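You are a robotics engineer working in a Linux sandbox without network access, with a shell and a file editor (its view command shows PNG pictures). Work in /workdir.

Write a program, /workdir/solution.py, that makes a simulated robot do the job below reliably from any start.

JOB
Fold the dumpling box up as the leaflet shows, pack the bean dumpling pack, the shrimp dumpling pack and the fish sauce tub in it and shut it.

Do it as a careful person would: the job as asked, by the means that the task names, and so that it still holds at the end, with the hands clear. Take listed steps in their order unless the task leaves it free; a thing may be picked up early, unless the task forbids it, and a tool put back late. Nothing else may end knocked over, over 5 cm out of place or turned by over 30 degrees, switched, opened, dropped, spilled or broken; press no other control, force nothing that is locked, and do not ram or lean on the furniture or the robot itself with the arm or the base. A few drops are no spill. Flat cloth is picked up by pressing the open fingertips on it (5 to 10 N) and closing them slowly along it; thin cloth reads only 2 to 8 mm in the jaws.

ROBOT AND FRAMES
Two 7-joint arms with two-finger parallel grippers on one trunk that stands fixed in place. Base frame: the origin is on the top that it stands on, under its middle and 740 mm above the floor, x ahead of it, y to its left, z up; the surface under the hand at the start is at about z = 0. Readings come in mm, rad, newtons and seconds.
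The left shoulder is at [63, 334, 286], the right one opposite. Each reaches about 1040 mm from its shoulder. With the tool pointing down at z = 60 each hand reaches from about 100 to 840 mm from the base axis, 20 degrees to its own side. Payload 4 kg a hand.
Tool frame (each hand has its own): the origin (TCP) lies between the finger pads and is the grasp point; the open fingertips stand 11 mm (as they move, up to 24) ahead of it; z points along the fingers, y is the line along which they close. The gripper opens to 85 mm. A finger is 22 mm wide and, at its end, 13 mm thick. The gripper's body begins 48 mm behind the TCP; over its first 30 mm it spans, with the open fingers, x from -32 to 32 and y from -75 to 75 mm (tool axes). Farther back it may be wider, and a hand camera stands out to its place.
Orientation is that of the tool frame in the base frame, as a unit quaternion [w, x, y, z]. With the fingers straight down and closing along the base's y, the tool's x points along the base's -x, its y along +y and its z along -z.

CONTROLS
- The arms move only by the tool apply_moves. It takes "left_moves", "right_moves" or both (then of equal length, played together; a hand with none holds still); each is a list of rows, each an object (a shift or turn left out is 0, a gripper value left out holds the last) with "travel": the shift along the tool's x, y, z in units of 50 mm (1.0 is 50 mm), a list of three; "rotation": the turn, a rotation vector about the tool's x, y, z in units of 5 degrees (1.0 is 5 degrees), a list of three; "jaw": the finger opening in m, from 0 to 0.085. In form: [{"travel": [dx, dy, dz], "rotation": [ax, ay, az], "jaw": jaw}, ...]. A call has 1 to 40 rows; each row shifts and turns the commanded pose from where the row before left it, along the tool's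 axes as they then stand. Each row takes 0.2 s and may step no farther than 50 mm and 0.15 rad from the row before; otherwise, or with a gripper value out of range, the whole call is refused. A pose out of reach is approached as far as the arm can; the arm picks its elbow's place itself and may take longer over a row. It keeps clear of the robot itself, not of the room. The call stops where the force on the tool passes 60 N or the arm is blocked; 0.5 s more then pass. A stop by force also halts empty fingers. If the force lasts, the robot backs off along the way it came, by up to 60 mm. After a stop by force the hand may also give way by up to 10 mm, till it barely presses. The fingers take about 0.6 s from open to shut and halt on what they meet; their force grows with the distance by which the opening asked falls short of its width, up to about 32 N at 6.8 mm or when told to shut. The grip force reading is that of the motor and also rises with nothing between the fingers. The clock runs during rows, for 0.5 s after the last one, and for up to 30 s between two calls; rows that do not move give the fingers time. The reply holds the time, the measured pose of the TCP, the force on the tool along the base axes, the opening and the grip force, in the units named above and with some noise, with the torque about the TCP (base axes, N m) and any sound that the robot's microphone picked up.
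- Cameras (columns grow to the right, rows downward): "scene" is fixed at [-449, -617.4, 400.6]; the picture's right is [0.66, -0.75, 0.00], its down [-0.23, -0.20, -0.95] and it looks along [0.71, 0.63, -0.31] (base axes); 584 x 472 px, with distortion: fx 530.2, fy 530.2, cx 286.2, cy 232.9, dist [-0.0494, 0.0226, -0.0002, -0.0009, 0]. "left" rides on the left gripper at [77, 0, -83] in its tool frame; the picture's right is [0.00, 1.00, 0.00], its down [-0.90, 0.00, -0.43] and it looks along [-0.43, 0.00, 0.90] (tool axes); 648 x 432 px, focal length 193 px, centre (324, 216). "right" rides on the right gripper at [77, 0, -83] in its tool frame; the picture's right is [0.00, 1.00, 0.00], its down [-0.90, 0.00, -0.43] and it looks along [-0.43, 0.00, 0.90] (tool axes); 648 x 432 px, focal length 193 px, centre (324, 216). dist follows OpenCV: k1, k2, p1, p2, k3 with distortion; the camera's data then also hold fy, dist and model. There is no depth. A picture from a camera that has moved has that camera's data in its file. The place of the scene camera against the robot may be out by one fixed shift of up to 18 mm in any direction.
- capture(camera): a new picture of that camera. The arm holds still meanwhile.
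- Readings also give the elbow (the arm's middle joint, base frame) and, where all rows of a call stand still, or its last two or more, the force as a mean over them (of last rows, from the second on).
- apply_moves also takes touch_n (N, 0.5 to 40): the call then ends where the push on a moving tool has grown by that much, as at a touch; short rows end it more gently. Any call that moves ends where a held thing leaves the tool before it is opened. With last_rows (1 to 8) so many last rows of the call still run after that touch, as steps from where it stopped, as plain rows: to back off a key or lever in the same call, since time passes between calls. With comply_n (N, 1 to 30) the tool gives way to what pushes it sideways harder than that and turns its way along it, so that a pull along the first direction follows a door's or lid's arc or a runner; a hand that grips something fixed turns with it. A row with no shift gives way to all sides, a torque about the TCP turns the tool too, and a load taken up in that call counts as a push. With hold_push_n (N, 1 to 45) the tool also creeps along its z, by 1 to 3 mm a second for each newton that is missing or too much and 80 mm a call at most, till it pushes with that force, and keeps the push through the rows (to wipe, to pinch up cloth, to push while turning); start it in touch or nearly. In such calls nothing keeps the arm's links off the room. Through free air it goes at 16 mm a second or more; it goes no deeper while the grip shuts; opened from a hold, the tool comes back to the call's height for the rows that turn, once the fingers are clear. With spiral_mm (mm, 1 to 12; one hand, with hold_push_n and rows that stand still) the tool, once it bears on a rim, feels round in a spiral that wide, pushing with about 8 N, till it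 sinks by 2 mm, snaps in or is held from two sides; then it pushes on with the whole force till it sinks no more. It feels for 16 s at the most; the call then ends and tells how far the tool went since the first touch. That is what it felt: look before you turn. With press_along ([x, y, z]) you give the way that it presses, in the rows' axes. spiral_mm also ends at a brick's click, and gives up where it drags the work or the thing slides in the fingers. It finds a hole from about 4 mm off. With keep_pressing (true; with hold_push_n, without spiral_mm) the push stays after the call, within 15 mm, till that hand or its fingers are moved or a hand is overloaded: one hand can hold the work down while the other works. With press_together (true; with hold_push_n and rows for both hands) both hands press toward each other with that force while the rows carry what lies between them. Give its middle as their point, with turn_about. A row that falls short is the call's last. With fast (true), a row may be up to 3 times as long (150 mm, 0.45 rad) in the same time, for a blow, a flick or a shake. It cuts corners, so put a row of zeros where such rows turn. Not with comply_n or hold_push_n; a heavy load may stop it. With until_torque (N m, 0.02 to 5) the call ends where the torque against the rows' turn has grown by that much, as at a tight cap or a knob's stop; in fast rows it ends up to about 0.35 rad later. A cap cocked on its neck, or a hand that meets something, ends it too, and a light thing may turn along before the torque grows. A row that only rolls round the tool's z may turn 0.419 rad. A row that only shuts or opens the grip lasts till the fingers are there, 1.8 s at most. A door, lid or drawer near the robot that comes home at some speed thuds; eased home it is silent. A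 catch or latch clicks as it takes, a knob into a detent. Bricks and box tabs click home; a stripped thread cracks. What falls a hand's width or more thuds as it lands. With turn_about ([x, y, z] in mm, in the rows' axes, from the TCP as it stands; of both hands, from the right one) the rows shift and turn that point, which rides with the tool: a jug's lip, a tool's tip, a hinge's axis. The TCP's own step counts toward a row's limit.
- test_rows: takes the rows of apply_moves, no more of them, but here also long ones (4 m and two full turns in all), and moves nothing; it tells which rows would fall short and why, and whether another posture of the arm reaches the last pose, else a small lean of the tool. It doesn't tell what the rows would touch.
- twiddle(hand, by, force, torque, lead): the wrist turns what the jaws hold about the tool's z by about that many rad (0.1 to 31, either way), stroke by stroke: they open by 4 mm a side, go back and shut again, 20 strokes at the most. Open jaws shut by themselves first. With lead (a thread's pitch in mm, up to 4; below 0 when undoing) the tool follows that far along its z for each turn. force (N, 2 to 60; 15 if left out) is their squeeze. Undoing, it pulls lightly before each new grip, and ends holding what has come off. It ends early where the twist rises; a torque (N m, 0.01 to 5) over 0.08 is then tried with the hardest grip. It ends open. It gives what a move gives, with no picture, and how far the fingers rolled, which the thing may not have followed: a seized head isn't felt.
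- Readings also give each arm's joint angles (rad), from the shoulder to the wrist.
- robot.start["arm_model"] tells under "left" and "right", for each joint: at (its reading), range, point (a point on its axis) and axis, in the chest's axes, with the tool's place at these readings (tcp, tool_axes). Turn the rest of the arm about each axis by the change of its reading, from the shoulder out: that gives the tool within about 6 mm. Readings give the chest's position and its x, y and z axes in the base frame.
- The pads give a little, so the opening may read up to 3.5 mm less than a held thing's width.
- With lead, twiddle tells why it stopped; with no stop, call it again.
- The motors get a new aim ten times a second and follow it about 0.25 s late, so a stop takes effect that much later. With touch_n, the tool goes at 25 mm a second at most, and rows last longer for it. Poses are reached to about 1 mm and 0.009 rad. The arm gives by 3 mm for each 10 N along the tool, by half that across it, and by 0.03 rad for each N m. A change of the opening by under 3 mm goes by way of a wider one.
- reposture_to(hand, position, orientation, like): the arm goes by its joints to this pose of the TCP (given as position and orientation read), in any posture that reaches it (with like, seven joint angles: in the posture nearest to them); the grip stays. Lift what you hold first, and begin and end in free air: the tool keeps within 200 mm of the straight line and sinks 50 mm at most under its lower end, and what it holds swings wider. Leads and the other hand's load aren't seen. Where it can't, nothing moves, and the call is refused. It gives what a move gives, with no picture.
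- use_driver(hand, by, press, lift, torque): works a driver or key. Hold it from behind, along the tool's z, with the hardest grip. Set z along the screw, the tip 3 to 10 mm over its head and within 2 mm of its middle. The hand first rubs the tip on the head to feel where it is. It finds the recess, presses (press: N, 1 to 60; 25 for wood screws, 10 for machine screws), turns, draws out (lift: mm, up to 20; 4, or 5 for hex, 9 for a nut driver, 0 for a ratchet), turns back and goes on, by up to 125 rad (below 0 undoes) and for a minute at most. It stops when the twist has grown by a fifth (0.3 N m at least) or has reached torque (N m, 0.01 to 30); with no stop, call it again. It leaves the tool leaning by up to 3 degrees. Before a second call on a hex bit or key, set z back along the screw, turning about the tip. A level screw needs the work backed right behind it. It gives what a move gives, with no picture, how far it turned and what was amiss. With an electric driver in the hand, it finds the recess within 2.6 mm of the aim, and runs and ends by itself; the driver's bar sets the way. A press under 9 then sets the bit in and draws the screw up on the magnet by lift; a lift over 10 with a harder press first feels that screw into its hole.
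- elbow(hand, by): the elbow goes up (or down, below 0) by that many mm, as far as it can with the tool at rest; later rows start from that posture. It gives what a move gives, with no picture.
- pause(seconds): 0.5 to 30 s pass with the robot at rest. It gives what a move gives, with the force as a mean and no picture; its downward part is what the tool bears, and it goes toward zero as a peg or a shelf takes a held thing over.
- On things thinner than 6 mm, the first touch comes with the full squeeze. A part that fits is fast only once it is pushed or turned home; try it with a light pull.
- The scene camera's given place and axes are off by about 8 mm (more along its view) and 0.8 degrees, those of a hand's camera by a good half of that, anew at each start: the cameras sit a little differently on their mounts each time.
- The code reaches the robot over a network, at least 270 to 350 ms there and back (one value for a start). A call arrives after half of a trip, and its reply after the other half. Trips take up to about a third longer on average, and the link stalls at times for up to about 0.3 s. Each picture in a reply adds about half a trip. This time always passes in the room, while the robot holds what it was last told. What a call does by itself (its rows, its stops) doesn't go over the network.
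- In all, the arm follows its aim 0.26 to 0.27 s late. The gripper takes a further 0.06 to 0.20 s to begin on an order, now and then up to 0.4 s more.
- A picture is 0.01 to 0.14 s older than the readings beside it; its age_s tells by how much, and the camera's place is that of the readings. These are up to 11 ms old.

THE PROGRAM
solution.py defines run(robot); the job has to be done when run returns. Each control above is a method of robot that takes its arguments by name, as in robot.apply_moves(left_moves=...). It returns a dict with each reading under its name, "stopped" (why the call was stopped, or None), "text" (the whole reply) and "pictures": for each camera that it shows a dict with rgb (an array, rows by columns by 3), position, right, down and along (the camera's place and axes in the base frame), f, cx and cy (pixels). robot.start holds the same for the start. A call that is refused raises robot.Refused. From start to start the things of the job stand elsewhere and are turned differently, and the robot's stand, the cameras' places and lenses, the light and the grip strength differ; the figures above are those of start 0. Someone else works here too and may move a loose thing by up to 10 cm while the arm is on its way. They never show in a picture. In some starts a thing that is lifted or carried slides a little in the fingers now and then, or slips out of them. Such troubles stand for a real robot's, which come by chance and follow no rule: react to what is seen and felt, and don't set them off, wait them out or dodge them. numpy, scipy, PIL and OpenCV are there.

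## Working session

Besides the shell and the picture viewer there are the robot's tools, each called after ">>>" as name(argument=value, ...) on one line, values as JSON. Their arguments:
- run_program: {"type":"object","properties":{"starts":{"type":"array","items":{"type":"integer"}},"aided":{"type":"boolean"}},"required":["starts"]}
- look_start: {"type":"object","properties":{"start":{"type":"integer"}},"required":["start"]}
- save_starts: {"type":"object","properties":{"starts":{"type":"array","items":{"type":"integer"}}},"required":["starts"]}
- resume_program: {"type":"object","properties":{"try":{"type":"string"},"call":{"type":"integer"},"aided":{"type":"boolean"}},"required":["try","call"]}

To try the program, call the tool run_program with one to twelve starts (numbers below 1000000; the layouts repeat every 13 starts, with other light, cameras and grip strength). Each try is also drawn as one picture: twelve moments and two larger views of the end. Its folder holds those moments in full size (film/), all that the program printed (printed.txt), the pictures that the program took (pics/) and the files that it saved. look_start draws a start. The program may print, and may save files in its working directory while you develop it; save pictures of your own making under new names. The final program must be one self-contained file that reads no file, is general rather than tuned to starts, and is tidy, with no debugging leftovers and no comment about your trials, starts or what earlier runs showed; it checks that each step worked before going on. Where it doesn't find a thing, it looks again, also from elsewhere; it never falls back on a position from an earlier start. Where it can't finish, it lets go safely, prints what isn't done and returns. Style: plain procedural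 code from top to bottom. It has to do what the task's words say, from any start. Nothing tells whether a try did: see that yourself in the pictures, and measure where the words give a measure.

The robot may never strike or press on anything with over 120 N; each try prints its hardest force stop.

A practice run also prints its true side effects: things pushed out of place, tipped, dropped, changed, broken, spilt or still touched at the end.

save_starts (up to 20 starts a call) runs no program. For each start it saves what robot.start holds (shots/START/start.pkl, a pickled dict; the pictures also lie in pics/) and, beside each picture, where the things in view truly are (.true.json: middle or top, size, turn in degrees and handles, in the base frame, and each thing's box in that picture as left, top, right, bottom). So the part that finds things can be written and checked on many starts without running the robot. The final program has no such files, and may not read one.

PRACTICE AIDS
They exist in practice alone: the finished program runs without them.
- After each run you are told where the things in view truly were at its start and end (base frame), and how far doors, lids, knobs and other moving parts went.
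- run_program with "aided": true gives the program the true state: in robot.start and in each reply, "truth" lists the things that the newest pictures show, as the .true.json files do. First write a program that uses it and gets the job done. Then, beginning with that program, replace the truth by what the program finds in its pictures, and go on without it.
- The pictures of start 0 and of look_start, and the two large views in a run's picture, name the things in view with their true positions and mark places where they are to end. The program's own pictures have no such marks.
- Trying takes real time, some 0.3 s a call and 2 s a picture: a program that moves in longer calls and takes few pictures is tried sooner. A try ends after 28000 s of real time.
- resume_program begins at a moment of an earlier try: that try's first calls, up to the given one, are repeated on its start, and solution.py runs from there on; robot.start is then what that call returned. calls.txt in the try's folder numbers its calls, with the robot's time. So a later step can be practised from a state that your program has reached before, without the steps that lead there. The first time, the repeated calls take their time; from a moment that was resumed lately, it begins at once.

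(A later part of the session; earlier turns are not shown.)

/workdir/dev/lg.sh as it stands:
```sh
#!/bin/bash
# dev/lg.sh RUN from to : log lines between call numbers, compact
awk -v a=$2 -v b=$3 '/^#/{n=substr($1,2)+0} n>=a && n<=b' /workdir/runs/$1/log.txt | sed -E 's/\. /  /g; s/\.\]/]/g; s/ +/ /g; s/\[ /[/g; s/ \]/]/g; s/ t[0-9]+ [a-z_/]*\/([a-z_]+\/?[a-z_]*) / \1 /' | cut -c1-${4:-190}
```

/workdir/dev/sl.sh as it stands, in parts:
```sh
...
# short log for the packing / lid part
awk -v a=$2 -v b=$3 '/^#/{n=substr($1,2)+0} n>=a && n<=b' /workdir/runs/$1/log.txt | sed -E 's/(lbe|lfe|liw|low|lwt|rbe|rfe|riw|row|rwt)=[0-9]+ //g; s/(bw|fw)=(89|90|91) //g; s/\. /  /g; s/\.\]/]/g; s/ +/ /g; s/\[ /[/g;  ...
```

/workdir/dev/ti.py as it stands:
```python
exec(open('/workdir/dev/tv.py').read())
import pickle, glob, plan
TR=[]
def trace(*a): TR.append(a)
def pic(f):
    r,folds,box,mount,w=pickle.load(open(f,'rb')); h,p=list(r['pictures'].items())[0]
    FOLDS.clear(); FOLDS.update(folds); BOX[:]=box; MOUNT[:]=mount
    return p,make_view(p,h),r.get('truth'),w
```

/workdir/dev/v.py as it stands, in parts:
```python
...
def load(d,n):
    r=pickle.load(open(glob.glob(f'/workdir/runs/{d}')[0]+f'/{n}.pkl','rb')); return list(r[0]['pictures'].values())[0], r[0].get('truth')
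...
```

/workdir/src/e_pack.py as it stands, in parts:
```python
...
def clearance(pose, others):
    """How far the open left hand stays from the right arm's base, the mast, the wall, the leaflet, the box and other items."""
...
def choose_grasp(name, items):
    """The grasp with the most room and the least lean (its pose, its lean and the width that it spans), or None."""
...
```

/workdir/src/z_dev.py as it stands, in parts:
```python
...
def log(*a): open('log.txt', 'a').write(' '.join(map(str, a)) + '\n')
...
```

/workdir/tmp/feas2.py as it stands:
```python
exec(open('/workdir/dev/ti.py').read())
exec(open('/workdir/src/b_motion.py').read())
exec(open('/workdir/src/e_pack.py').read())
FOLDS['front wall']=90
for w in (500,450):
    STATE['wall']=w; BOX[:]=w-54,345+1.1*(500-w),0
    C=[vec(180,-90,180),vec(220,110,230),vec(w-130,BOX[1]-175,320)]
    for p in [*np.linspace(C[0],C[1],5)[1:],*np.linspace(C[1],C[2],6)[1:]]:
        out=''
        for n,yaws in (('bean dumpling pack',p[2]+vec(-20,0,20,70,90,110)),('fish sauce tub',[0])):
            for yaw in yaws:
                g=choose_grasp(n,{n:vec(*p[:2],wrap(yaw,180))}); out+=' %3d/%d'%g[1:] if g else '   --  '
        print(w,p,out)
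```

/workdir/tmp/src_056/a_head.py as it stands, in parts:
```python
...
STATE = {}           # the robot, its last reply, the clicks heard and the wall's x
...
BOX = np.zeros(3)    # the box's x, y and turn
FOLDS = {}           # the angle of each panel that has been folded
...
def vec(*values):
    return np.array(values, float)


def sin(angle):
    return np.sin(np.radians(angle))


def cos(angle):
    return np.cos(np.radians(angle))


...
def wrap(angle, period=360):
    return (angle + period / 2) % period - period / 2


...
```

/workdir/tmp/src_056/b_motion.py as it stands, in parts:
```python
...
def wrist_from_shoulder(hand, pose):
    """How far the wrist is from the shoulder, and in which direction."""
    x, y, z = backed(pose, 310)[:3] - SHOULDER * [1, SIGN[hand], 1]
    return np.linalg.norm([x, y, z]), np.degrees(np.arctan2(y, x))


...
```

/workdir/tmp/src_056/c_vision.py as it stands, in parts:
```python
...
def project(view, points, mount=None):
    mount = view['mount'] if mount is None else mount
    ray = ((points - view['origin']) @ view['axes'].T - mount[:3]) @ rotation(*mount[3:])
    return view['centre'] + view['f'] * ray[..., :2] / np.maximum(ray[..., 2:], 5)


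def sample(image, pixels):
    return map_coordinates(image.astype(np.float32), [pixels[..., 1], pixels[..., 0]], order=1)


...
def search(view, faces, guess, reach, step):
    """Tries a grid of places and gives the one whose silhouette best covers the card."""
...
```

```bash
cd /workdir && grep -l slide_item runs/*/log.txt; grep -c put_aside runs/05[0-9]*/log.txt runs/06*/log.txt | grep -v ':0'; for s in 1071; do n=$(grep -n DROP runs/063_start$s/log.txt | head -3); echo $n; done; grep -n -E 'PIC pack|DROP|slide_item|MARK' runs/063_start1071/log.txt | sed -E 's/np.float64//g; s/pack_items\/pack_item\///; s/(lbe|lfe|liw|low|lwt|rbe|rfe|riw|row|rwt)=[0-9]+ //g; s/\.0//g' | tail -32 | cut -c1-220
```

```text
runs/063_start1071/log.txt
runs/050_start3/log.txt:7
runs/055_start16/log.txt:7
runs/056_start29/log.txt:7
runs/063_start1017/log.txt:7
runs/063_start1094/log.txt:21
265:DROP 0.78
356:#283 PIC lies_in_box ('bean', [416, 302, 11], -2, 0) ('shri', [449, 351, 19], 173, 22) ('fish', [455, 402, 11], -49, 0)
362:#286 PIC find_items ('bean', [416, 302, 11], -2, 0) ('shri', [449, 351, 19], 173, 22) ('fish', [455, 402, 11], -49, 0)
365:#288 PIC find_items ('bean', [416, 302, 11], -2, 0) ('shri', [449, 351, 19], 173, 22) ('fish', [455, 402, 11], -49, 0)
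368:#290 PIC find_items ('bean', [416, 302, 11], -2, 0) ('shri', [449, 351, 19], 173, 22) ('fish', [455, 402, 11], -49, 0)
371:#292 PIC find_items ('bean', [416, 302, 11], -2, 0) ('shri', [449, 351, 19], 173, 22) ('fish', [455, 402, 11], -49, 0)
374:#294 PIC find_items ('bean', [416, 302, 11], -2, 0) ('shri', [449, 351, 19], 173, 22) ('fish', [455, 402, 11], -49, 0)
378:#297 PIC lies_in_box ('bean', [416, 302, 11], -2, 0) ('shri', [449, 351, 19], 173, 22) ('fish', [455, 402, 11], -49, 0)
383:#299 PIC lies_in_box ('bean', [416, 302, 11], -2, 0) ('shri', [449, 351, 19], 173, 22) ('fish', [455, 402, 11], -49, 0)
389:#302 PIC find_items ('bean', [416, 302, 11], -2, 0) ('shri', [449, 351, 19], 173, 22) ('fish', [455, 402, 11], -49, 0)
392:#304 PIC find_items ('bean', [416, 302, 11], -2, 0) ('shri', [449, 351, 19], 173, 22) ('fish', [455, 402, 11], -49, 0)
395:#306 PIC find_items ('bean', [416, 302, 11], -2, 0) ('shri', [449, 351, 19], 173, 22) ('fish', [455, 402, 11], -49, 0)
398:#308 PIC find_items ('bean', [416, 302, 11], -2, 0) ('shri', [449, 351, 19], 173, 22) ('fish', [455, 402, 11], -49, 0)
401:#310 PIC find_items ('bean', [416, 302, 11], -2, 0) ('shri', [449, 351, 19], 173, 22) ('fish', [455, 402, 11], -49, 0)
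405:#313 PIC lies_in_box ('bean', [416, 302, 11], -2, 0) ('shri', [449, 351, 19], 173, 22) ('fish', [455, 402, 11], -49, 0)
410:#315 PIC lies_in_box ('bean', [416, 302, 11], -2, 0) ('shri', [449, 351, 19], 173, 22) ('fish', [455, 402, 11], -49, 0)
417:#319 PIC find_items ('bean', [416, 302, 11], -2, 0) ('shri', [449, 351, 19], 173, 22) ('fish', [455, 402, 11], -49, 0)
420:#321 PIC find_items ('bean', [416, 302, 11], -2, 0) ('shri', [449, 351, 19], 173, 22) ('fish', [455, 402, 11], -49, 0)
423:#323 PIC find_items ('bean', [416, 302, 11], -2, 0) ('shri', [449, 351, 19], 173, 22) ('fish', [455, 402, 11], -49, 0)
426:#325 PIC find_items ('bean', [416, 302, 11], -2, 0) ('shri', [449, 351, 19], 173, 22) ('fish', [455, 402, 11], -49, 0)
429:#327 PIC find_items ('bean', [416, 302, 11], -2, 0) ('shri', [449, 351, 19], 173, 22) ('fish', [455, 402, 11], -49, 0)
433:#330 PIC lies_in_box ('bean', [416, 302, 11], -2, 0) ('shri', [449, 351, 19], 173, 22) ('fish', [455, 402, 11], -49, 0)
438:#332 PIC lies_in_box ('bean', [416, 302, 11], -2, 0) ('shri', [449, 351, 19], 173, 22) ('fish', [455, 402, 11], -49, 0)
445:#336 PIC find_items ('bean', [416, 302, 11], -2, 0) ('shri', [449, 351, 19], 173, 22) ('fish', [455, 402, 11], -49, 0)
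448:#338 PIC find_items ('bean', [416, 302, 11], -2, 0) ('shri', [449, 351, 19], 173, 22) ('fish', [455, 402, 11], -49, 0)
451:#340 PIC find_items ('bean', [416, 302, 11], -2, 0) ('shri', [449, 351, 19], 173, 22) ('fish', [455, 402, 11], -49, 0)
454:#342 PIC find_items ('bean', [416, 302, 11], -2, 0) ('shri', [449, 351, 19], 173, 22) ('fish', [455, 402, 11], -49, 0)
457:#344 PIC find_items ('bean', [416, 302, 11], -2, 0) ('shri', [449, 351, 19], 173, 22) ('fish', [455, 402, 11], -49, 0)
462:#348 PIC lies_in_box ('bean', [416, 302, 11], -2, 0) ('shri', [449, 351, 19], 173, 22) ('fish', [455, 402, 11], -49, 0)
467:#350 PIC lies_in_box ('bean', [416, 302, 11], -2, 0) ('shri', [449, 351, 19], 173, 22) ('fish', [455, 402, 11], -49, 0)
473:#353 PIC find_items ('bean', [416, 302, 11], -2, 0) ('shri', [449, 351, 19], 173, 22) ('fish', [455, 402, 11], -49, 0)
477:#354 t950 find_items/slide_item  B[436. 346.   1.] y-4 t0 | l [-436.8 -298.2  227.1] e[ 169.7 -153.5  165.6] F[-1.1 -0.7  0.3] g0.1 ["left hand out of reach, approached as far as the arm can: row 11 (row 11: the arm 
478:MARK 354 fault
```

```bash
cd /workdir && grep -n -E 'MARK' runs/063_start1021/log.txt | tail -3; dev/lg.sh 063_start1021 150 200 260 | tail -24
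```

```text
163:MARK 135 fold_front_ears
180:MARK 151 fold_sides
221:MARK 189 fault
#172 hold_front_wall bw=90 fw=90 lbe=92 lfe=172 rbe=90 rfe=90 riw=90 row=90 rwt=90 B[445 344 1] y0 t0 
#173 hold_front_wall bw=90 fw=90 lbe=92 lfe=172 rbe=90 rfe=90 riw=90 row=90 rwt=90 B[445 344 1] y0 t0 | r [-55.5 -56.6 50.3] e[-1 -1.6 -1.7] F[0.2 0.4 -0.5] g29.8 
#174 grip bw=90 fw=89 lbe=92 lfe=172 rbe=90 rfe=90 riw=90 row=90 rwt=90 B[445 344 1] y0 t0 | r [-55.1 -56.7 50.6] e[-0.2 -1.1 -0.7] F[0.6 0.4 0.3] g1.9 
#175 hold_front_wall bw=90 fw=89 lbe=92 lfe=172 rbe=90 rfe=90 riw=90 row=90 rwt=90 B[446 345 1] y0 t0 | r [-54.6 -56.5 50.7] e[-4.1 -1.5 -1.3] F[-4.5 -5.3 1.4] g1.9 
#176 let_go bw=90 fw=89 lbe=92 lfe=172 rbe=90 rfe=90 riw=90 row=90 rwt=90 B[446 345 1] y0 t0 | l [-52.3 58.3 51.9] e[1.7 1.3 0.9] F[2.9 3.2 -0.8] g7.6 
#177 grip bw=90 fw=89 lbe=92 lfe=154 rbe=90 rfe=90 riw=90 row=90 rwt=90 B[446 346 1] y0 t0 | l [-53.6 57.3 51.2] e[0.4 0.3 0.2] F[0.7 0.2 -0.1] g40.4 
#178 let_go bw=90 fw=89 lbe=92 lfe=104 rbe=90 rfe=90 riw=90 row=90 rwt=90 B[446 346 1] y0 t0 | l [-56.5 68.9 124.6] e[-0.7 1.3 -0.7] F[-0.3 0.4 1] g40.4 
#179 find_box bw=90 fw=89 lfe=104 rbe=90 rfe=90 riw=90 row=90 rwt=90 B[446 346 1] y0 t0 | l [-81.4 59.7 240.6] e[-0.4 -0.2 0.6] F[-0.8 -0.1 0.8] g85.2 
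#180 PIC fold_sides/look_at_box/find_box
 >> box [445.9 346.8 -0.3]
#181 raise_side_wall bw=90 fw=89 lfe=104 rbe=90 rfe=90 riw=90 row=90 rwt=90 B[446 347 1] y0 t0 | l [-99.9 159.9 129.6] e[0.1 -0.1 -0.4] F[-0.4 -0.1 0.2] g0.0 
#182 raise_side_wall bw=90 fw=89 lfe=104 rbe=90 rfe=90 riw=90 row=90 rwt=90 B[445 345 16] y0 t10 | r [-54.6 -67.5 55.1] e[-1.4 0.7 -0.8] F[-1.9 0.4 -0.9] g1.9 
#183 raise_side_wall bw=90 fw=89 rbe=90 rfe=90 riw=90 row=90 rwt=90 B[446 345 17] y0 t10 | l [-84.6 196.7 27.5] e[0.2 -0.6 -1.1] F[0.2 0.3 -0.4] g0.0 
#184 raise_side_wall bw=90 fw=89 lfe=104 rbe=90 rfe=90 riw=90 row=90 rwt=90 B[446 345 17] y0 t10 | l [-59.4 196.6 28] e[0.4 -0.7 -0.6] F[-1.7 -1.6 0.9] g0.0 
#185 raise_side_wall bw=90 fw=90 lfe=104 liw=3 low=18 lwt=3 rbe=90 rfe=90 riw=90 row=90 rwt=90 B[446 348 9] y0 t4 | l [-60.6 189.2 47.6] e[-0.7 0.7 0.1] F[-3 0.8 -0.2] g0.0 | r [-54.6 -58.6 53.2] e[-1.4 0.2 1.2] F[-5 -3.5 2.2] g1.9 
#186 raise_side_wall bw=90 fw=90 lfe=103 liw=3 low=22 lwt=4 rbe=90 rfe=90 riw=90 row=90 rwt=90 B[446 348 8] y0 t4 | l [-62 183.4 54.7] e[-0.1 -0.3 -0.1] F[-1.1 0.3 0.6] g0.0 | r [-54.7 -58.2 52.7] e[0.5 0.6 2.2] F[-1.7 -2.1 3.8] g1.9 
#187 raise_side_wall fw=89 lfe=103 liw=4 low=82 lwt=5 rbe=90 rfe=90 riw=90 row=90 rwt=90 B[446 350 8] y0 t4 | l [-55.3 104.2 121.9] e[0.1 0.4 1] F[-0.3 0.3 0] g0.0 
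#188 raise_side_wall fw=89 lfe=103 liw=4 low=83 lwt=4 rbe=90 rfe=90 riw=90 row=90 rwt=90 B[446 350 7] y0 t4 | l [-53.8 103.7 120.4] e[-0.4 -0.1 -0.5] F[-0.4 0.6 0.1] g0.0 | r [-54.2 -57.2 52.4] e[-4 1.6 1.4] F[-6 -0.1 4.3] g1.9 
#189 roll_inner_wall fw=87 lfe=103 low=90 lwt=4 rbe=90 rfe=90 riw=90 row=90 rwt=90 B[442 349 10] y0 t5 | l [-40.2 91.8 127.1] e[-35.6 27.9 27.3] F[-14.8 2.1 5.2] g0.0 ['stopped in row 7 (left hand): the force on the tool passed its limit at 65 N (the readings 
MARK 189 fault
#190 grip fw=87 lfe=103 liw=5 low=90 lwt=9 rbe=90 rfe=90 riw=90 row=90 rwt=90 B[442 348 10] y0 t5 | l [-44.2 92.9 127.8] e[-4 1.2 0.7] F[-1.7 2.3 -0.7] g20.6 
#191 t475 withdraw bw=90 fw=87 lfe=103 liw=1 rbe=90 rfe=90 riw=90 row=90 rwt=90 B[443 349 11] y0 t5 | l [-49.7 93.3 213.8] e[5.3 1.6 -1.1] F[-0 -0.2 0.2] g19.9 
#192 grip bw=90 fw=87 rbe=90 rfe=90 riw=90 row=90 rwt=90 B[444 347 1] y-1 t0 | r [-56.5 -57.4 58.1] e[0 0 0] F[-0.1 0 -0] g21.9 
#193 t483 withdraw fw=87 rbe=90 rfe=90 riw=90 row=90 rwt=90 B[444 347 1] y-1 t0 | r [-56.4 -64.2 147.9] e[0.4 -0 0.3] F[-0.2 -0.2 -0] g21.9 
```

```bash
cd /workdir && grep -E '^#189' runs/063_start1021/log.txt | cut -c150-700; ls runs/063_start1021 | grep -v -E '^(p[0-9]|state)'; tail -8 runs/063_start1021/calls.txt | cut -c1-300; cat runs/063_start1021/printed.txt | cut -c1-400; cat dev/pv.py
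python3 - <<'E'
import glob,re
for d in sorted(glob.glob('/workdir/runs/05[4-6]*')+glob.glob('/workdir/runs/063*')):
    try: L=[l for l in open(d+'/log.txt') if l.startswith('#')]
    except: continue
    out=[]
    for a,b in zip(L,L[1:]):
        if 'raise_side_wall' in a and 'roll_inner_wall' in b:
            m=re.search(r'B\[(.*?)\] y(-?\d+) t(\d+)',a); f=re.search(r'F\[(.*?)\]',b)
            out.append('z%s t%s F%s'%(m.group(1).split()[2],m.group(3),re.sub(' +',' ',f.group(1)) if f else ''))
    print(d[14:],out)
E
```

```text
 127.1] e[-35.6  27.9  27.3] F[-14.8   2.1   5.2] g0.0 ['stopped in row 7 (left hand): the force on the tool passed its limit at 65 N (the readings are from after the ']
calls.txt
film
film.png
log.txt
pics
printed.txt
solution.py
186 458.8 s apply_moves
187 462.8 s apply_moves
188 464.2 s apply_moves
189 466.5 s apply_moves
190 470.2 s apply_moves
191 475.2 s apply_moves
192 477.6 s apply_moves
193 482.6 s apply_moves
Stopped: an arm could not go its way. Not done: lock the side walls; pack the three items; shut the lid
import sys,pickle,glob,cv2,numpy as np
ims=[]
for a in sys.argv[1:]:
    d,n=a.split(':'); d=sorted(glob.glob('/workdir/runs/'+d+'*'))[0]
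    if n[0]=='f': im=cv2.imread(sorted(glob.glob(d+'/film/*'))[int(n[1:])])
    else: im=list(pickle.load(open('%s/p%03d.pkl'%(d,int(n)),'rb'))[0]['pictures'].values())[0]['rgb'][...,::-1].copy()
    ims.append(cv2.resize(im,(648,432)))
c=min(2,len(ims))
while len(ims)%c: ims.append(ims[0]*0)
cv2.imwrite('/workdir/tmp/a.png',np.vstack([np.hstack(ims[i:i+c]) for i in range(0,len(ims),c)]))
054_start0 ['z2. t1 F-1.4 -0.6 1.5', 'z3. t0 F0.7 0.6 1. ']
055_start13 ['z2. t1 F0. 0.7 0.4', 'z5. t2 F0.5 0.4 1.9']
055_start14 ['z2. t1 F 0.6 -0.5 1. ', 'z4. t1 F 0.1 -0.2 1.9']
055_start15 ['z1. t0 F0.4 0.3 1.4', 'z4. t0 F 0.1 -0.1 1.1']
055_start16 ['z1. t0 F-0.6 0. 1. ', 'z5. t0 F0. 0.4 1.3']
055_start17 ['z1. t0 F-1.3 0.4 1.2', 'z1. t0 F 0.4 -1.1 0.5']
055_start18 ['z1. t0 F-1.1 -0.4 1.3', 'z2. t0 F0.5 0.4 1.7']
055_start19 ['z1. t0 F 0.5 -0.2 1.9', 'z2. t0 F 1.2 -0.1 0.7']
055_start20 ['z1. t0 F 0. -0.7 0.2', 'z2. t1 F0.6 0.1 1.3']
055_start21 ['z1. t0 F 0. -0.5 1.2', 'z4. t1 F-0.7 -0.6 1.2']
055_start22 ['z1. t0 F-0.5 -0.1 0.7', 'z1. t0 F 1.6 -0.2 0.6']
055_start24 ['z1. t0 F-1.3 -0.4 0.9', 'z1. t0 F0.6 0.2 0.8']
055_start25 ['z12. t7 F-3.6 -1.4 0.3']
056_start27 ['z1. t0 F-0.5 0. 0.9', 'z2. t0 F0.7 0.3 0.6']
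056_start28 ['z1. t0 F 0.2 -0.1 -0.1', 'z4. t2 F-1.1 -1.2 1.8']
056_start29 ['z1. t0 F-0.6 -0.7 1.2', 'z1. t0 F-0.5 0. 1.8']
056_start30 ['z1. t0 F-1.7 -0.2 1.4', 'z3. t0 F0.2 0.7 1.8']
056_start31 ['z2. t1 F-0.3 0.1 0.8', 'z1. t0 F-0.2 0.2 1.3']
056_start32 ['z1. t0 F-0.8 0.5 1.2', 'z1. t0 F 0.8 -0.1 1.1']
056_start33 ['z1. t0 F-0.3 0. 1.5', 'z1. t0 F-0.5 0. 1.2']
056_start34 ['z1. t0 F-0.6 0.1 1.4', 'z1. t0 F0.6 0.5 0.5']
056_start35 ['z1. t0 F-0.4 -0.3 1.5', 'z1. t0 F-0.4 0.5 1.4']
056_start36 ['z1. t0 F-0.7 0.2 1.8', 'z2. t0 F 0.3 -0.3 1.1']
056_start37 ['z1. t0 F-1.4 0.3 0.9', 'z2. t0 F1.1 0.2 1.2']
056_start38 ['z1. t0 F-1.1 -0.1 0.8', 'z1. t0 F0.2 0.3 0.4']
063_start1014 ['z1. t0 F 0.3 -0.1 1.5', 'z1. t0 F 0. -0.6 0.9']
063_start1017 ['z2. t0 F 0.3 -0.2 1.2', 'z1. t0 F-1.2 0.4 1.1']
063_start1021 ['z1. t0 F-1.1 0. 1.5', 'z7. t4 F-14.8 2.1 5.2']
063_start1027 ['z1. t0 F-1.1 -0.5 2. ', 'z2. t1 F 0.2 0.9 -0.1']
063_start1052 ['z1. t0 F 0.6 -0.5 1.3', 'z1. t0 F0.2 0.2 0.5']
063_start1071 ['z1. t0 F-0.4 -0.6 0.2', 'z1. t0 F0.2 0.8 0.9']
063_start1090 ['z1. t0 F-0.5 0.2 1.6', 'z3. t1 F0.6 0.6 1. ']
063_start1094 ['z1. t0 F0.3 0.7 1.1', 'z1. t0 F 0.8 -0.2 1.3']
```

```bash
cd /workdir && ls runs/063_start1021/film; python3 dev/pv.py 063_start1021:f10 063_start1021:f11 063_start1021:180 063_start1021:f9; dev/lg.sh 055_start25 150 200 250 | grep -E 'raise_side|roll_inner' | head -14
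```

```text
00_0s.png
01_35s.png
02_58s.png
03_84s.png
04_110s.png
05_134s.png
06_167s.png
07_200s.png
08_258s.png
09_334s.png
10_399s.png
11_483s.png
#152 raise_side_wall bw=90 fw=90 lbe=92 lfe=172 rfe=100 B[444 344 2] y0 t0 | r [-101.1 -158.7 130.7] e[-1.1 1.3 0.7] F[-0.1 -0 -0.3] g0.1 
#153 raise_side_wall bw=88 fw=89 lbe=92 lfe=172 llw=1 low=8 lwt=2 rfe=100 B[441 345 19] y-1 t10 | l [-54.5 66.2 57.4] e[-1 -0.2 1.2] F[-1.1 0 -0.3] g7.6 
#154 raise_side_wall bw=87 fw=90 lbe=92 lfe=172 llw=1 low=8 lwt=1 rfe=100 B[441 345 19] y-1 t10 | r [-84.5 -192.6 28.6] e[0.4 1.5 -0.2] F[0.2 -0.1 -0.6] g0.1 
#155 raise_side_wall bw=88 fw=89 lbe=92 lfe=172 llw=1 low=8 lwt=2 rfe=100 B[443 346 19] y0 t10 | r [-60 -194 30.2] e[-0.1 0.1 1.4] F[-1.7 1 0.2] g0.1 
#156 raise_side_wall bw=89 fw=88 lbe=92 lfe=172 lwt=1 rbe=89 rfe=100 riw=3 row=29 rwt=4 B[443 344 3] y0 t1 | r [-59.6 -185.2 49.4] e[0.3 0 1.6] F[-1 -0.7 0.6] g0.1 | l [-54.3 56.4 53.4] e[-0.8 -0.6 1.4] F[0.3 0 -0.1] g7.6 
#157 raise_side_wall bw=91 fw=88 lbe=92 lfe=172 llw=1 lwt=1 rfe=100 riw=3 row=28 rwt=4 B[444 344 3] y0 t1 | l [-51.9 56.6 53.1] e[-1.4 -0.4 1.1] F[-0.7 0.5 -0.3] g7.6 
#158 raise_side_wall bw=90 fw=89 lbe=92 lfe=172 low=7 rbe=89 rfe=100 riw=-23 rlw=4 row=80 rwt=-12 B[446 347 12] y0 t7 | r [-60.2 -109.8 118] e[-6.8 -6 -2.9] F[-11.7 -12.8 -0.7] g0.1 
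#159 roll_inner_wall bw=90 fw=89 lbe=92 lfe=172 low=8 rbe=89 rfe=100 riw=-19 rlw=1 row=79 rwt=-8 B[446 347 12] y0 t7 | r [-62.6 -105.8 120.1] e[-58.2 -41.8 20.3] F[-3.6 -1.4 0.3] g0.1 ['stopped in row 11 (right hand): the arm was blocked; the command
```

View /workdir/tmp/a.png

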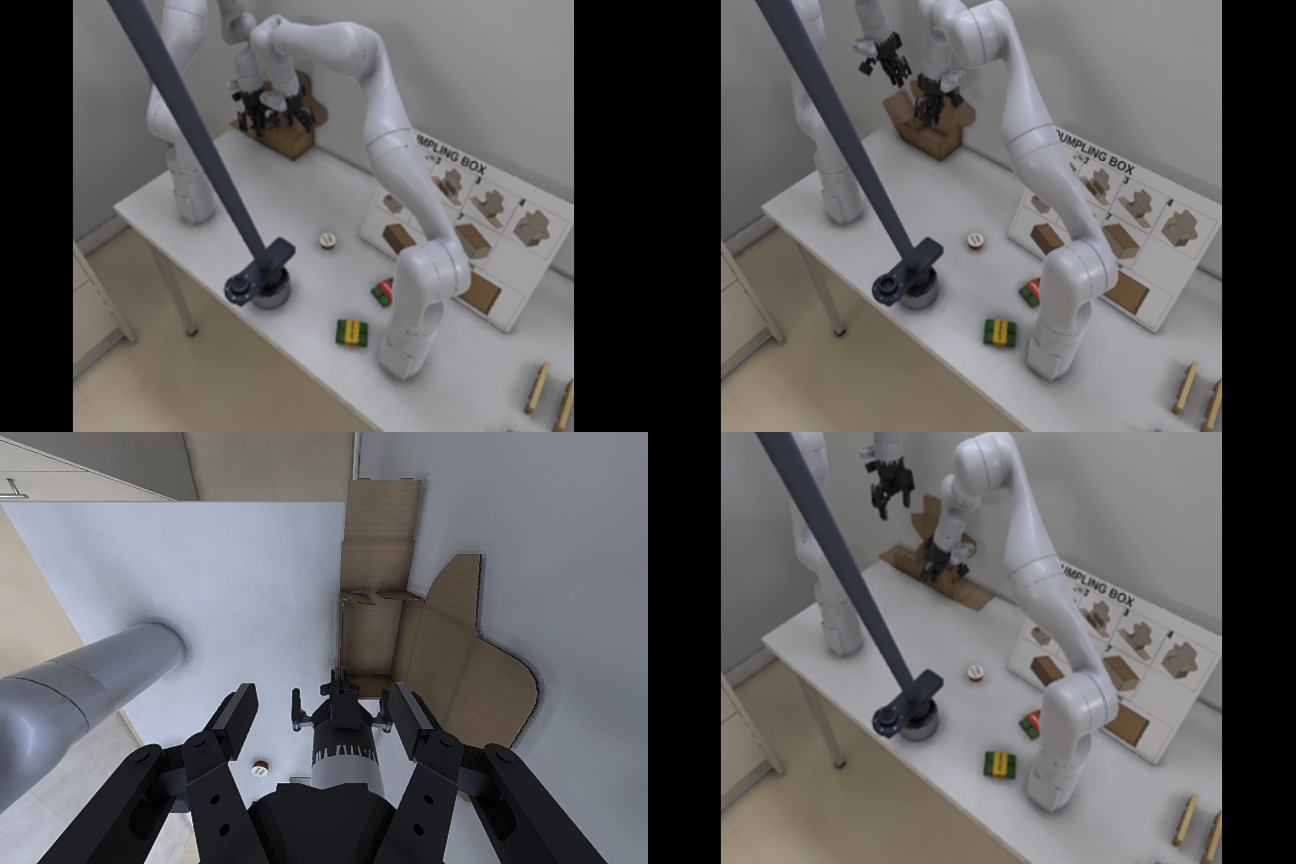

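```bash
cd /workdir && sed -n 473,477p runs/063_start1071/log.txt | cut -c1-260; grep -h -E '>> tub' runs/05[5-6]*/log.txt runs/063*/log.txt | awk '$5>0.1{printf "%.2f\n", $5}' | sort -n | uniq -c | tr '\n' ' '; python3 dev/pv.py 063_start1071:353 063_start1071:283; python3 tmp/feas2.py
```

```text
#353 PIC pack_items/pack_item/find_items ('bean', [416.0, 302.0, 11.0], -2.0, 0) ('shri', [449.0, 351.0, 19.0], 173.0, 22) ('fish', [455.0, 402.0, 11.0], -49.0, 0)
  >> tub -162.0 210.0 0.23101573 0.78292227 0.96574926 0.03504713
  >> grasp []
SPIN left -90.71137949113785 [167.   29.8  96.8 117.5 -28.7  74.6 -51.9]
#354 t950 pack_items/pack_item/find_items/slide_item  B[436. 346.   1.] y-4 t0 | l [-436.8 -298.2  227.1] e[ 169.7 -153.5  165.6] F[-1.1 -0.7  0.3] g0.1 ["left hand out of reach, approached as far as the arm can: row 11 (row 11: the arm would meet the robot's 
      2 0.16       2 0.17       2 0.18       1 0.19       3 0.20       2 0.21      10 0.22      24 0.23      22 0.24      21 0.25      41 0.26      42 0.27      28 0.28      13 0.29      50 0.30 500 [190.  -40.  192.5]    7/54   7/54   7/54   7/54   7/54   7/54   7/44
500 [200.  10. 205.]    7/54   7/54   7/54   7/54   7/54   7/54   7/44
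500 [210.   60.  217.5]    7/54   7/54   7/54   7/70   7/70   7/70   7/44
500 [220. 110. 230.]    7/54   7/54   7/54   7/54   7/70   7/54   7/44
500 [250. 122. 248.]    7/54   7/54   7/54   7/70  -7/54   7/54   7/44
500 [280. 134. 266.]    7/54   7/54  -7/54   7/70   7/70  -7/70   7/44
500 [310. 146. 284.]    7/54   7/54  -7/54   7/70   7/70   7/54   7/44
500 [340. 158. 302.]   13/54   7/54   7/70  13/70   7/70   7/54   7/44
500 [370. 170. 320.]    7/54   7/54   7/54   7/70   7/70   7/70   7/44
450 [190.  -40.  192.5]    7/54   7/54   7/54   7/70   7/70   7/70   7/44
450 [200.  10. 205.]    7/54   7/54   --     7/70  13/70   --     7/44
450 [210.   60.  217.5]    --     --    -7/70   --     --    -7/54   7/44
450 [220. 110. 230.]    --    -7/70  -7/70   --    -7/54  -7/54   7/44
450 [240. 133. 248.]   25/54   7/54   7/54  25/70   7/70   7/70   7/44
450 [260. 156. 266.]    7/54  -7/54   7/70   7/70  -7/54   7/54   7/44
450 [280. 179. 284.]   -7/70   7/70  -7/54  -7/54   7/54   7/54   7/44
450 [300. 202. 302.]    7/54  -7/54  -7/54   7/70  -7/70  -7/70   7/44
450 [320. 225. 320.]   -7/54  -7/54   7/70  -7/70  -7/70   7/54   7/44
```

View /workdir/tmp/a.png

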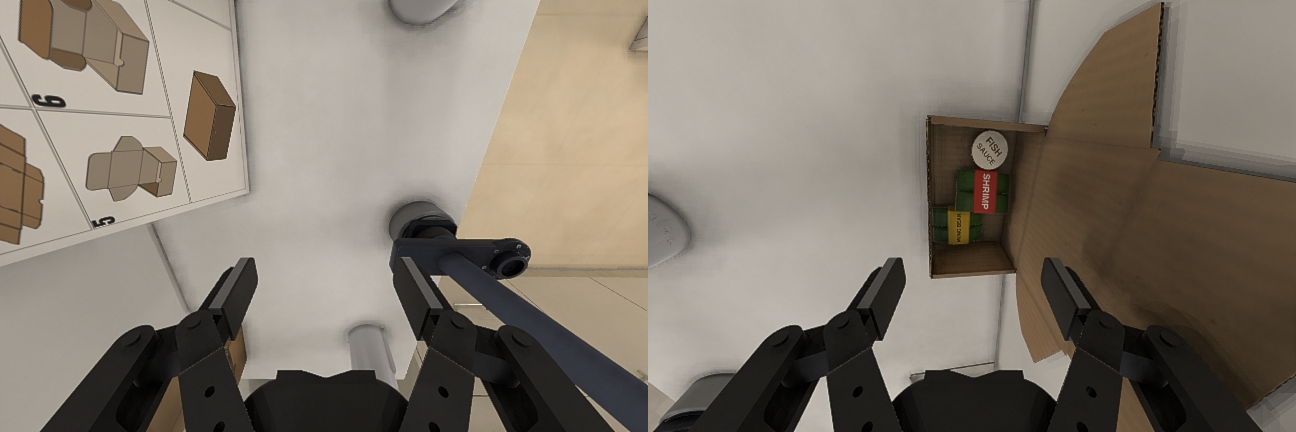

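```bash
cd /workdir && for s in 1071 1052 1027 1090; do echo == $s; grep -A4 -E 'PIC.*lies_in_box|DROP' runs/063_start$s/log.txt | grep -E 'DROP|PIC.*lies_in|>> (tub|bean|shr)' | sed -E 's/np.float64//g; s/pack_items\/pack_item\///; s/\.0([,\)\]])/\1/g; s/([0-9]\.[0-9]{2})[0-9]+/\1/g' | head -18 | cut -c1-170; done
```

```text
== 1071
DROP 0.78
#225 PIC lies_in_box ('bean', [416.0, 302.0, 11.0], -2.0, 0) ('shri', [146.0, -169.0, 9.0], 118.0, 0) ('fish', [162.0, -319.0, 9.0], 122.0, 0)
  >> bean dumpling pack [417.4 302.8   0. ] 0.49
#245 PIC lies_in_box ('bean', [416.0, 302.0, 11.0], -2.0, 0) ('shri', [449.0, 351.0, 19.0], 173.0, 22) ('fish', [162.0, -319.0, 9.0], 122.0, 0)
  >> shrimp dumpling pack [444.6 352.2   5. ] 0.75
#264 PIC lies_in_box ('bean', [416.0, 302.0, 11.0], -2.0, 0) ('shri', [449.0, 351.0, 19.0], 173.0, 22) ('fish', [455.0, 402.0, 11.0], -49.0, 0)
  >> tub 359.41 264.81 0.0 0.01 94.13 0.0
  >> tub 359.41 264.81 -0.0 0.01 88.70 -0.49
  >> tub 359.41 264.81 -0.0 0.01 87.38 -5.01
#266 PIC lies_in_box ('bean', [416.0, 302.0, 11.0], -2.0, 0) ('shri', [449.0, 351.0, 19.0], 173.0, 22) ('fish', [455.0, 402.0, 11.0], -49.0, 0)
  >> tub 359.41 264.81 -0.0 0.01 97.37 0.0
  >> tub 359.41 264.81 -0.0 0.01 94.48 0.0
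  >> tub 359.41 264.81 -0.0 0.01 89.42 0.0
#281 PIC lies_in_box ('bean', [416.0, 302.0, 11.0], -2.0, 0) ('shri', [449.0, 351.0, 19.0], 173.0, 22) ('fish', [455.0, 402.0, 11.0], -49.0, 0)
  >> tub 359.41 264.81 0.0 0.01 95.05 0.0
  >> tub 359.41 264.81 -0.0 0.01 89.63 -1.67
  >> tub 359.41 264.81 -0.0 0.01 87.42 -5.22
#283 PIC lies_in_box ('bean', [416.0, 302.0, 11.0], -2.0, 0) ('shri', [449.0, 351.0, 19.0], 173.0, 22) ('fish', [455.0, 402.0, 11.0], -49.0, 0)
== 1052
#225 PIC lies_in_box ('bean', [446.0, 346.0, 11.0], -6.0, 0) ('shri', [110.0, -155.0, 9.0], -179.0, 0) ('fish', [203.0, -127.0, 9.0], 0.0, 0)
  >> bean dumpling pack [447.9 346.1  -6.3] 0.96
#245 PIC lies_in_box ('bean', [446.0, 347.0, 11.0], -6.0, 0) ('shri', [446.0, 347.0, 28.0], 172.0, 0) ('fish', [203.0, -127.0, 9.0], 0.0, 0)
  >> shrimp dumpling pack [446.7 347.4  -8.1] 1.0
DROP 0.42
#263 PIC lies_in_box ('bean', [446.0, 347.0, 11.0], -6.0, 0) ('shri', [446.0, 347.0, 28.0], 172.0, 0) ('fish', [402.0, 161.0, 9.0], 21.0, 0)
  >> tub 359.26 262.05 0.0 0.01 101.00 0.0
  >> tub 359.26 262.05 0.0 0.01 100.27 0.0
  >> tub 359.26 262.05 0.0 0.01 99.79 0.0
#265 PIC lies_in_box ('bean', [446.0, 347.0, 11.0], -6.0, 0) ('shri', [446.0, 347.0, 28.0], 172.0, 0) ('fish', [402.0, 161.0, 9.0], 21.0, 0)
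  >> tub 359.26 262.05 0.0 0.01 95.83 0.0
  >> tub 359.26 262.05 0.0 0.01 95.47 0.0
  >> tub 359.26 262.05 0.0 0.01 94.40 0.0
DROP 0.55
#285 PIC lies_in_box ('bean', [446.0, 347.0, 11.0], -6.0, 0) ('shri', [446.0, 347.0, 28.0], 172.0, 0) ('fish', [424.0, 300.0, 19.0], -53.0, 155)
  >> tub 359.26 262.05 0.0 0.01 100.63 0.0
  >> tub 359.26 262.05 0.0 0.01 99.67 0.0
  >> tub 359.26 262.05 0.0 0.01 99.48 0.0
== 1027
#227 PIC lies_in_box ('bean', [447.0, 350.0, 11.0], 173.0, 0) ('shri', [122.0, -185.0, 9.0], 179.0, 0) ('fish', [15.0, -201.0, 9.0], -102.0, 0)
  >> bean dumpling pack [448.9 349.4  -6.7] 0.93
DROP 0.7
#244 PIC lies_in_box ('bean', [447.0, 350.0, 11.0], 173.0, 0) ('shri', [431.0, 306.0, 21.0], -7.0, 156) ('fish', [15.0, -201.0, 9.0], -102.0, 0)
  >> shrimp dumpling pack [429.5 309.1 -18.4] 0.68
#261 PIC lies_in_box ('bean', [447.0, 350.0, 11.0], 173.0, 0) ('shri', [431.0, 306.0, 21.0], -7.0, 156) ('fish', [138.0, -45.0, 9.0], 6.0, 180)
  >> tub 361.26 263.50 0.0 0.01 98.26 0.0
  >> tub 361.26 263.50 0.0 0.01 96.41 0.0
  >> tub 361.26 263.50 0.0 0.01 95.96 0.0
#263 PIC lies_in_box ('bean', [447.0, 350.0, 11.0], 173.0, 0) ('shri', [431.0, 306.0, 21.0], -7.0, 156) ('fish', [138.0, -45.0, 9.0], 6.0, 180)
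  >> tub 361.26 263.50 0.0 0.01 96.86 0.0
  >> tub 361.26 263.50 0.0 0.01 95.90 0.0
  >> tub 361.26 263.50 0.0 0.01 93.75 0.0
#278 PIC lies_in_box ('bean', [447.0, 350.0, 11.0], 173.0, 0) ('shri', [431.0, 306.0, 21.0], -7.0, 156) ('fish', [138.0, -45.0, 9.0], 6.0, 180)
  >> tub 361.26 263.50 0.0 0.01 100.57 0.0
  >> tub 361.26 263.50 0.0 0.01 98.66 0.0
  >> tub 361.26 263.50 0.0 0.01 97.89 0.0
#280 PIC lies_in_box ('bean', [447.0, 350.0, 11.0], 173.0, 0) ('shri', [431.0, 306.0, 21.0], -7.0, 156) ('fish', [138.0, -45.0, 9.0], 6.0, 180)
== 1090
DROP 0.52
#228 PIC lies_in_box ('bean', [410.0, 266.0, 79.0], -113.0, 3) ('shri', [113.0, -58.0, 9.0], 48.0, 0) ('fish', [206.0, -122.0, 9.0], 9.0, 0)
  >> bean dumpling pack None 0.35
#230 PIC lies_in_box ('bean', [410.0, 266.0, 79.0], -113.0, 3) ('shri', [113.0, -58.0, 9.0], 48.0, 0) ('fish', [206.0, -122.0, 9.0], 9.0, 0)
  >> bean dumpling pack None 0.35
#245 PIC lies_in_box ('bean', [410.0, 266.0, 79.0], -113.0, 3) ('shri', [113.0, -58.0, 9.0], 48.0, 0) ('fish', [206.0, -122.0, 9.0], 9.0, 0)
  >> bean dumpling pack None 0.35
#247 PIC lies_in_box ('bean', [410.0, 266.0, 79.0], -113.0, 3) ('shri', [113.0, -58.0, 9.0], 48.0, 0) ('fish', [206.0, -122.0, 9.0], 9.0, 0)
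  >> bean dumpling pack None 0.35
#261 PIC lies_in_box ('bean', [410.0, 266.0, 79.0], -113.0, 3) ('shri', [113.0, -58.0, 9.0], 48.0, 0) ('fish', [206.0, -122.0, 9.0], 9.0, 0)
  >> bean dumpling pack None 0.35
#263 PIC lies_in_box ('bean', [410.0, 266.0, 79.0], -113.0, 3) ('shri', [113.0, -58.0, 9.0], 48.0, 0) ('fish', [206.0, -122.0, 9.0], 9.0, 0)
  >> bean dumpling pack None 0.35
#277 PIC lies_in_box ('bean', [410.0, 266.0, 79.0], -113.0, 3) ('shri', [113.0, -58.0, 9.0], 48.0, 0) ('fish', [206.0, -122.0, 9.0], 9.0, 0)
  >> bean dumpling pack None 0.35
#279 PIC lies_in_box ('bean', [410.0, 266.0, 79.0], -113.0, 3) ('shri', [113.0, -58.0, 9.0], 48.0, 0) ('fish', [206.0, -122.0, 9.0], 9.0, 0)
  >> bean dumpling pack None 0.35
#294 PIC lies_in_box ('bean', [410.0, 266.0, 79.0], -113.0, 3) ('shri', [113.0, -58.0, 9.0], 48.0, 0) ('fish', [206.0, -122.0, 9.0], 9.0, 0)
```

```bash
cd /workdir && cat > tmp/feas3.py <<'E'
exec(open('/workdir/dev/ti.py').read())
exec(open('/workdir/src/b_motion.py').read())
exec(open('/workdir/src/e_pack.py').read())
FOLDS['front wall']=90
for w in (500,450):
    STATE['wall']=w; BOX[:]=w-54,345+1.1*(500-w),0
    C=[vec(180,-90,180),vec(180,45,180),vec(255,145,190),vec(w-130,BOX[1]-175,320)]
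    for p in [*np.linspace(C[0],C[1],3)[1:],*np.linspace(C[1],C[2],5)[1:],*np.linspace(C[2],C[3],4)[1:]]:
        out=''
        for n,yaws in (('bean dumpling pack',p[2]+vec(-25,-10,0,10,25,75,90,105)),('fish sauce tub',[0])):
            for yaw in yaws:
                g=choose_grasp(n,{n:vec(*p[:2],wrap(yaw,180))}); out+=' %3d/%d'%g[1:] if g else '   --  '
        pose=vec(p[0],p[1],75,p[2],0,0)
        print(w,p.round(),out,'| d%.0f room %.0f'%(wrist_from_shoulder('left',pose)[0],clearance(pose,{})))
E
python3 tmp/feas3.py
cat > tmp/tb.py <<'E'
exec(open('/workdir/dev/ti.py').read())
STATE['wall']=500
for f in ['063_start1071/p264','063_start1071/p266','063_start1052/p285','063_start1052/p287']+[g[5:-4] for g in glob.glob('runs/056_start3[0-3]/p*.pkl') if 'lies_in' in pickle.load(open(g,'rb'))[4]]:
    p,v,T,w=pic('runs/'+f+'.pkl'); t=[x for x in T if 'fish' in x['name']]
    if not t or t[0]['centre'][0]<340: continue
    c=vec(*t[0]['centre'])+[0,0,9]
    ring=lambda r:np.sort(sample(v['light'],project(v,c+np.array([(r*cos(a),r*sin(a),0) for a in range(0,360,20)]))))
    print(f,c,ring(19)[[2,9,15]].round(2),ring(25)[[2,9,15]].round(2))
E
python3 tmp/tb.py
```

```text
500 [180. -22. 180.]    7/54   7/54   7/54   7/54   7/54   7/54   7/54   7/54   7/44 | d385 room 65
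500 [180.  45. 180.]    7/54   7/54   7/54   7/54   7/54   7/54   7/54   7/54   7/44 | d325 room 70
500 [199.  70. 182.]    7/70   7/70   7/54   7/54   7/54   7/54   7/54   7/54   7/44 | d311 room 53
500 [218.  95. 185.]    7/54  -7/54   7/54   7/54   7/54   7/54   7/54   7/54   7/44 | d300 room 36
500 [236. 120. 188.]   -7/54   7/54   7/54   7/70   7/54   7/54   7/54   7/54   7/44 | d291 room 43
500 [255. 145. 190.]    7/54   7/54   7/70   7/54   7/54   7/54   7/54  -7/54   7/44 | d286 room 32
500 [293. 153. 233.]   13/54  13/54   7/54   7/54   7/54  13/70   7/70   7/70   7/44 | d309 room 23
500 [332. 162. 277.]    7/70  25/54  13/54   7/54   7/54   7/54   7/54   7/70   7/44 | d335 room 44
500 [370. 170. 320.]    7/54   7/54   7/54  -7/54   7/54   7/70   7/70  -7/70   7/44 | d363 room 30
450 [180. -22. 180.]    7/54   7/54  -7/54   7/54   7/54   7/70  -7/70   7/70   7/44 | d385 room 26
450 [180.  45. 180.]    7/54   7/54   7/54   7/54   7/54   7/70   7/70   7/70   7/44 | d325 room 26
450 [199.  70. 182.]   -7/54  -7/54   7/54   7/54   7/54  -7/70   7/70   7/70   7/44 | d311 room 10
450 [218.  95. 185.]   -7/54  -7/54   --     7/70   --    -7/70   --    -7/54   7/44 | d300 room 14
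450 [236. 120. 188.]   -7/54   7/70  -7/70  -7/70   --     7/54   7/54  -7/54   7/44 | d291 room 7
450 [255. 145. 190.]    7/70  -7/70  -7/54   7/54  13/54   7/54  -7/54  13/70   7/44 | d286 room 6
450 [277. 172. 233.]    7/54   7/54  13/54  13/54  -7/70  -7/54  13/70  -7/54   7/44 | d286 room 41
450 [298. 198. 277.]   25/54   7/54   7/54   7/54  -7/54  -7/54   7/70   7/70   7/44 | d290 room 69
450 [320. 225. 320.]    7/54  -7/54  -7/54  -7/70   7/70  -7/70  -7/70   7/54   7/44 | d297 room 38
063_start1071/p264 [455. 402.  20.] [0.6 0.7 0.8] [0.2 0.2 0.3]
063_start1071/p266 [455. 402.  20.] [0.6 0.7 0.8] [0.2 0.2 0.3]
063_start1052/p285 [424. 300.  28.] [0.2 0.2 0.4] [0.2 0.3 0.5]
063_start1052/p287 [424. 300.  28.] [0.2 0.2 0.3] [0.2 0.2 0.3]
056_start33/p265 [450. 342.  55.] [0.9 1.  1. ] [0.2 0.3 0.3]
056_start31/p283 [449. 344.  55.] [0.9 1.  1. ] [0.2 0.3 0.3]
056_start30/p267 [448. 341.  55.] [1. 1. 1.] [0.2 0.3 0.3]
056_start32/p275 [446. 349.  55.] [0.9 1.  1. ] [0.2 0.2 0.3]
```

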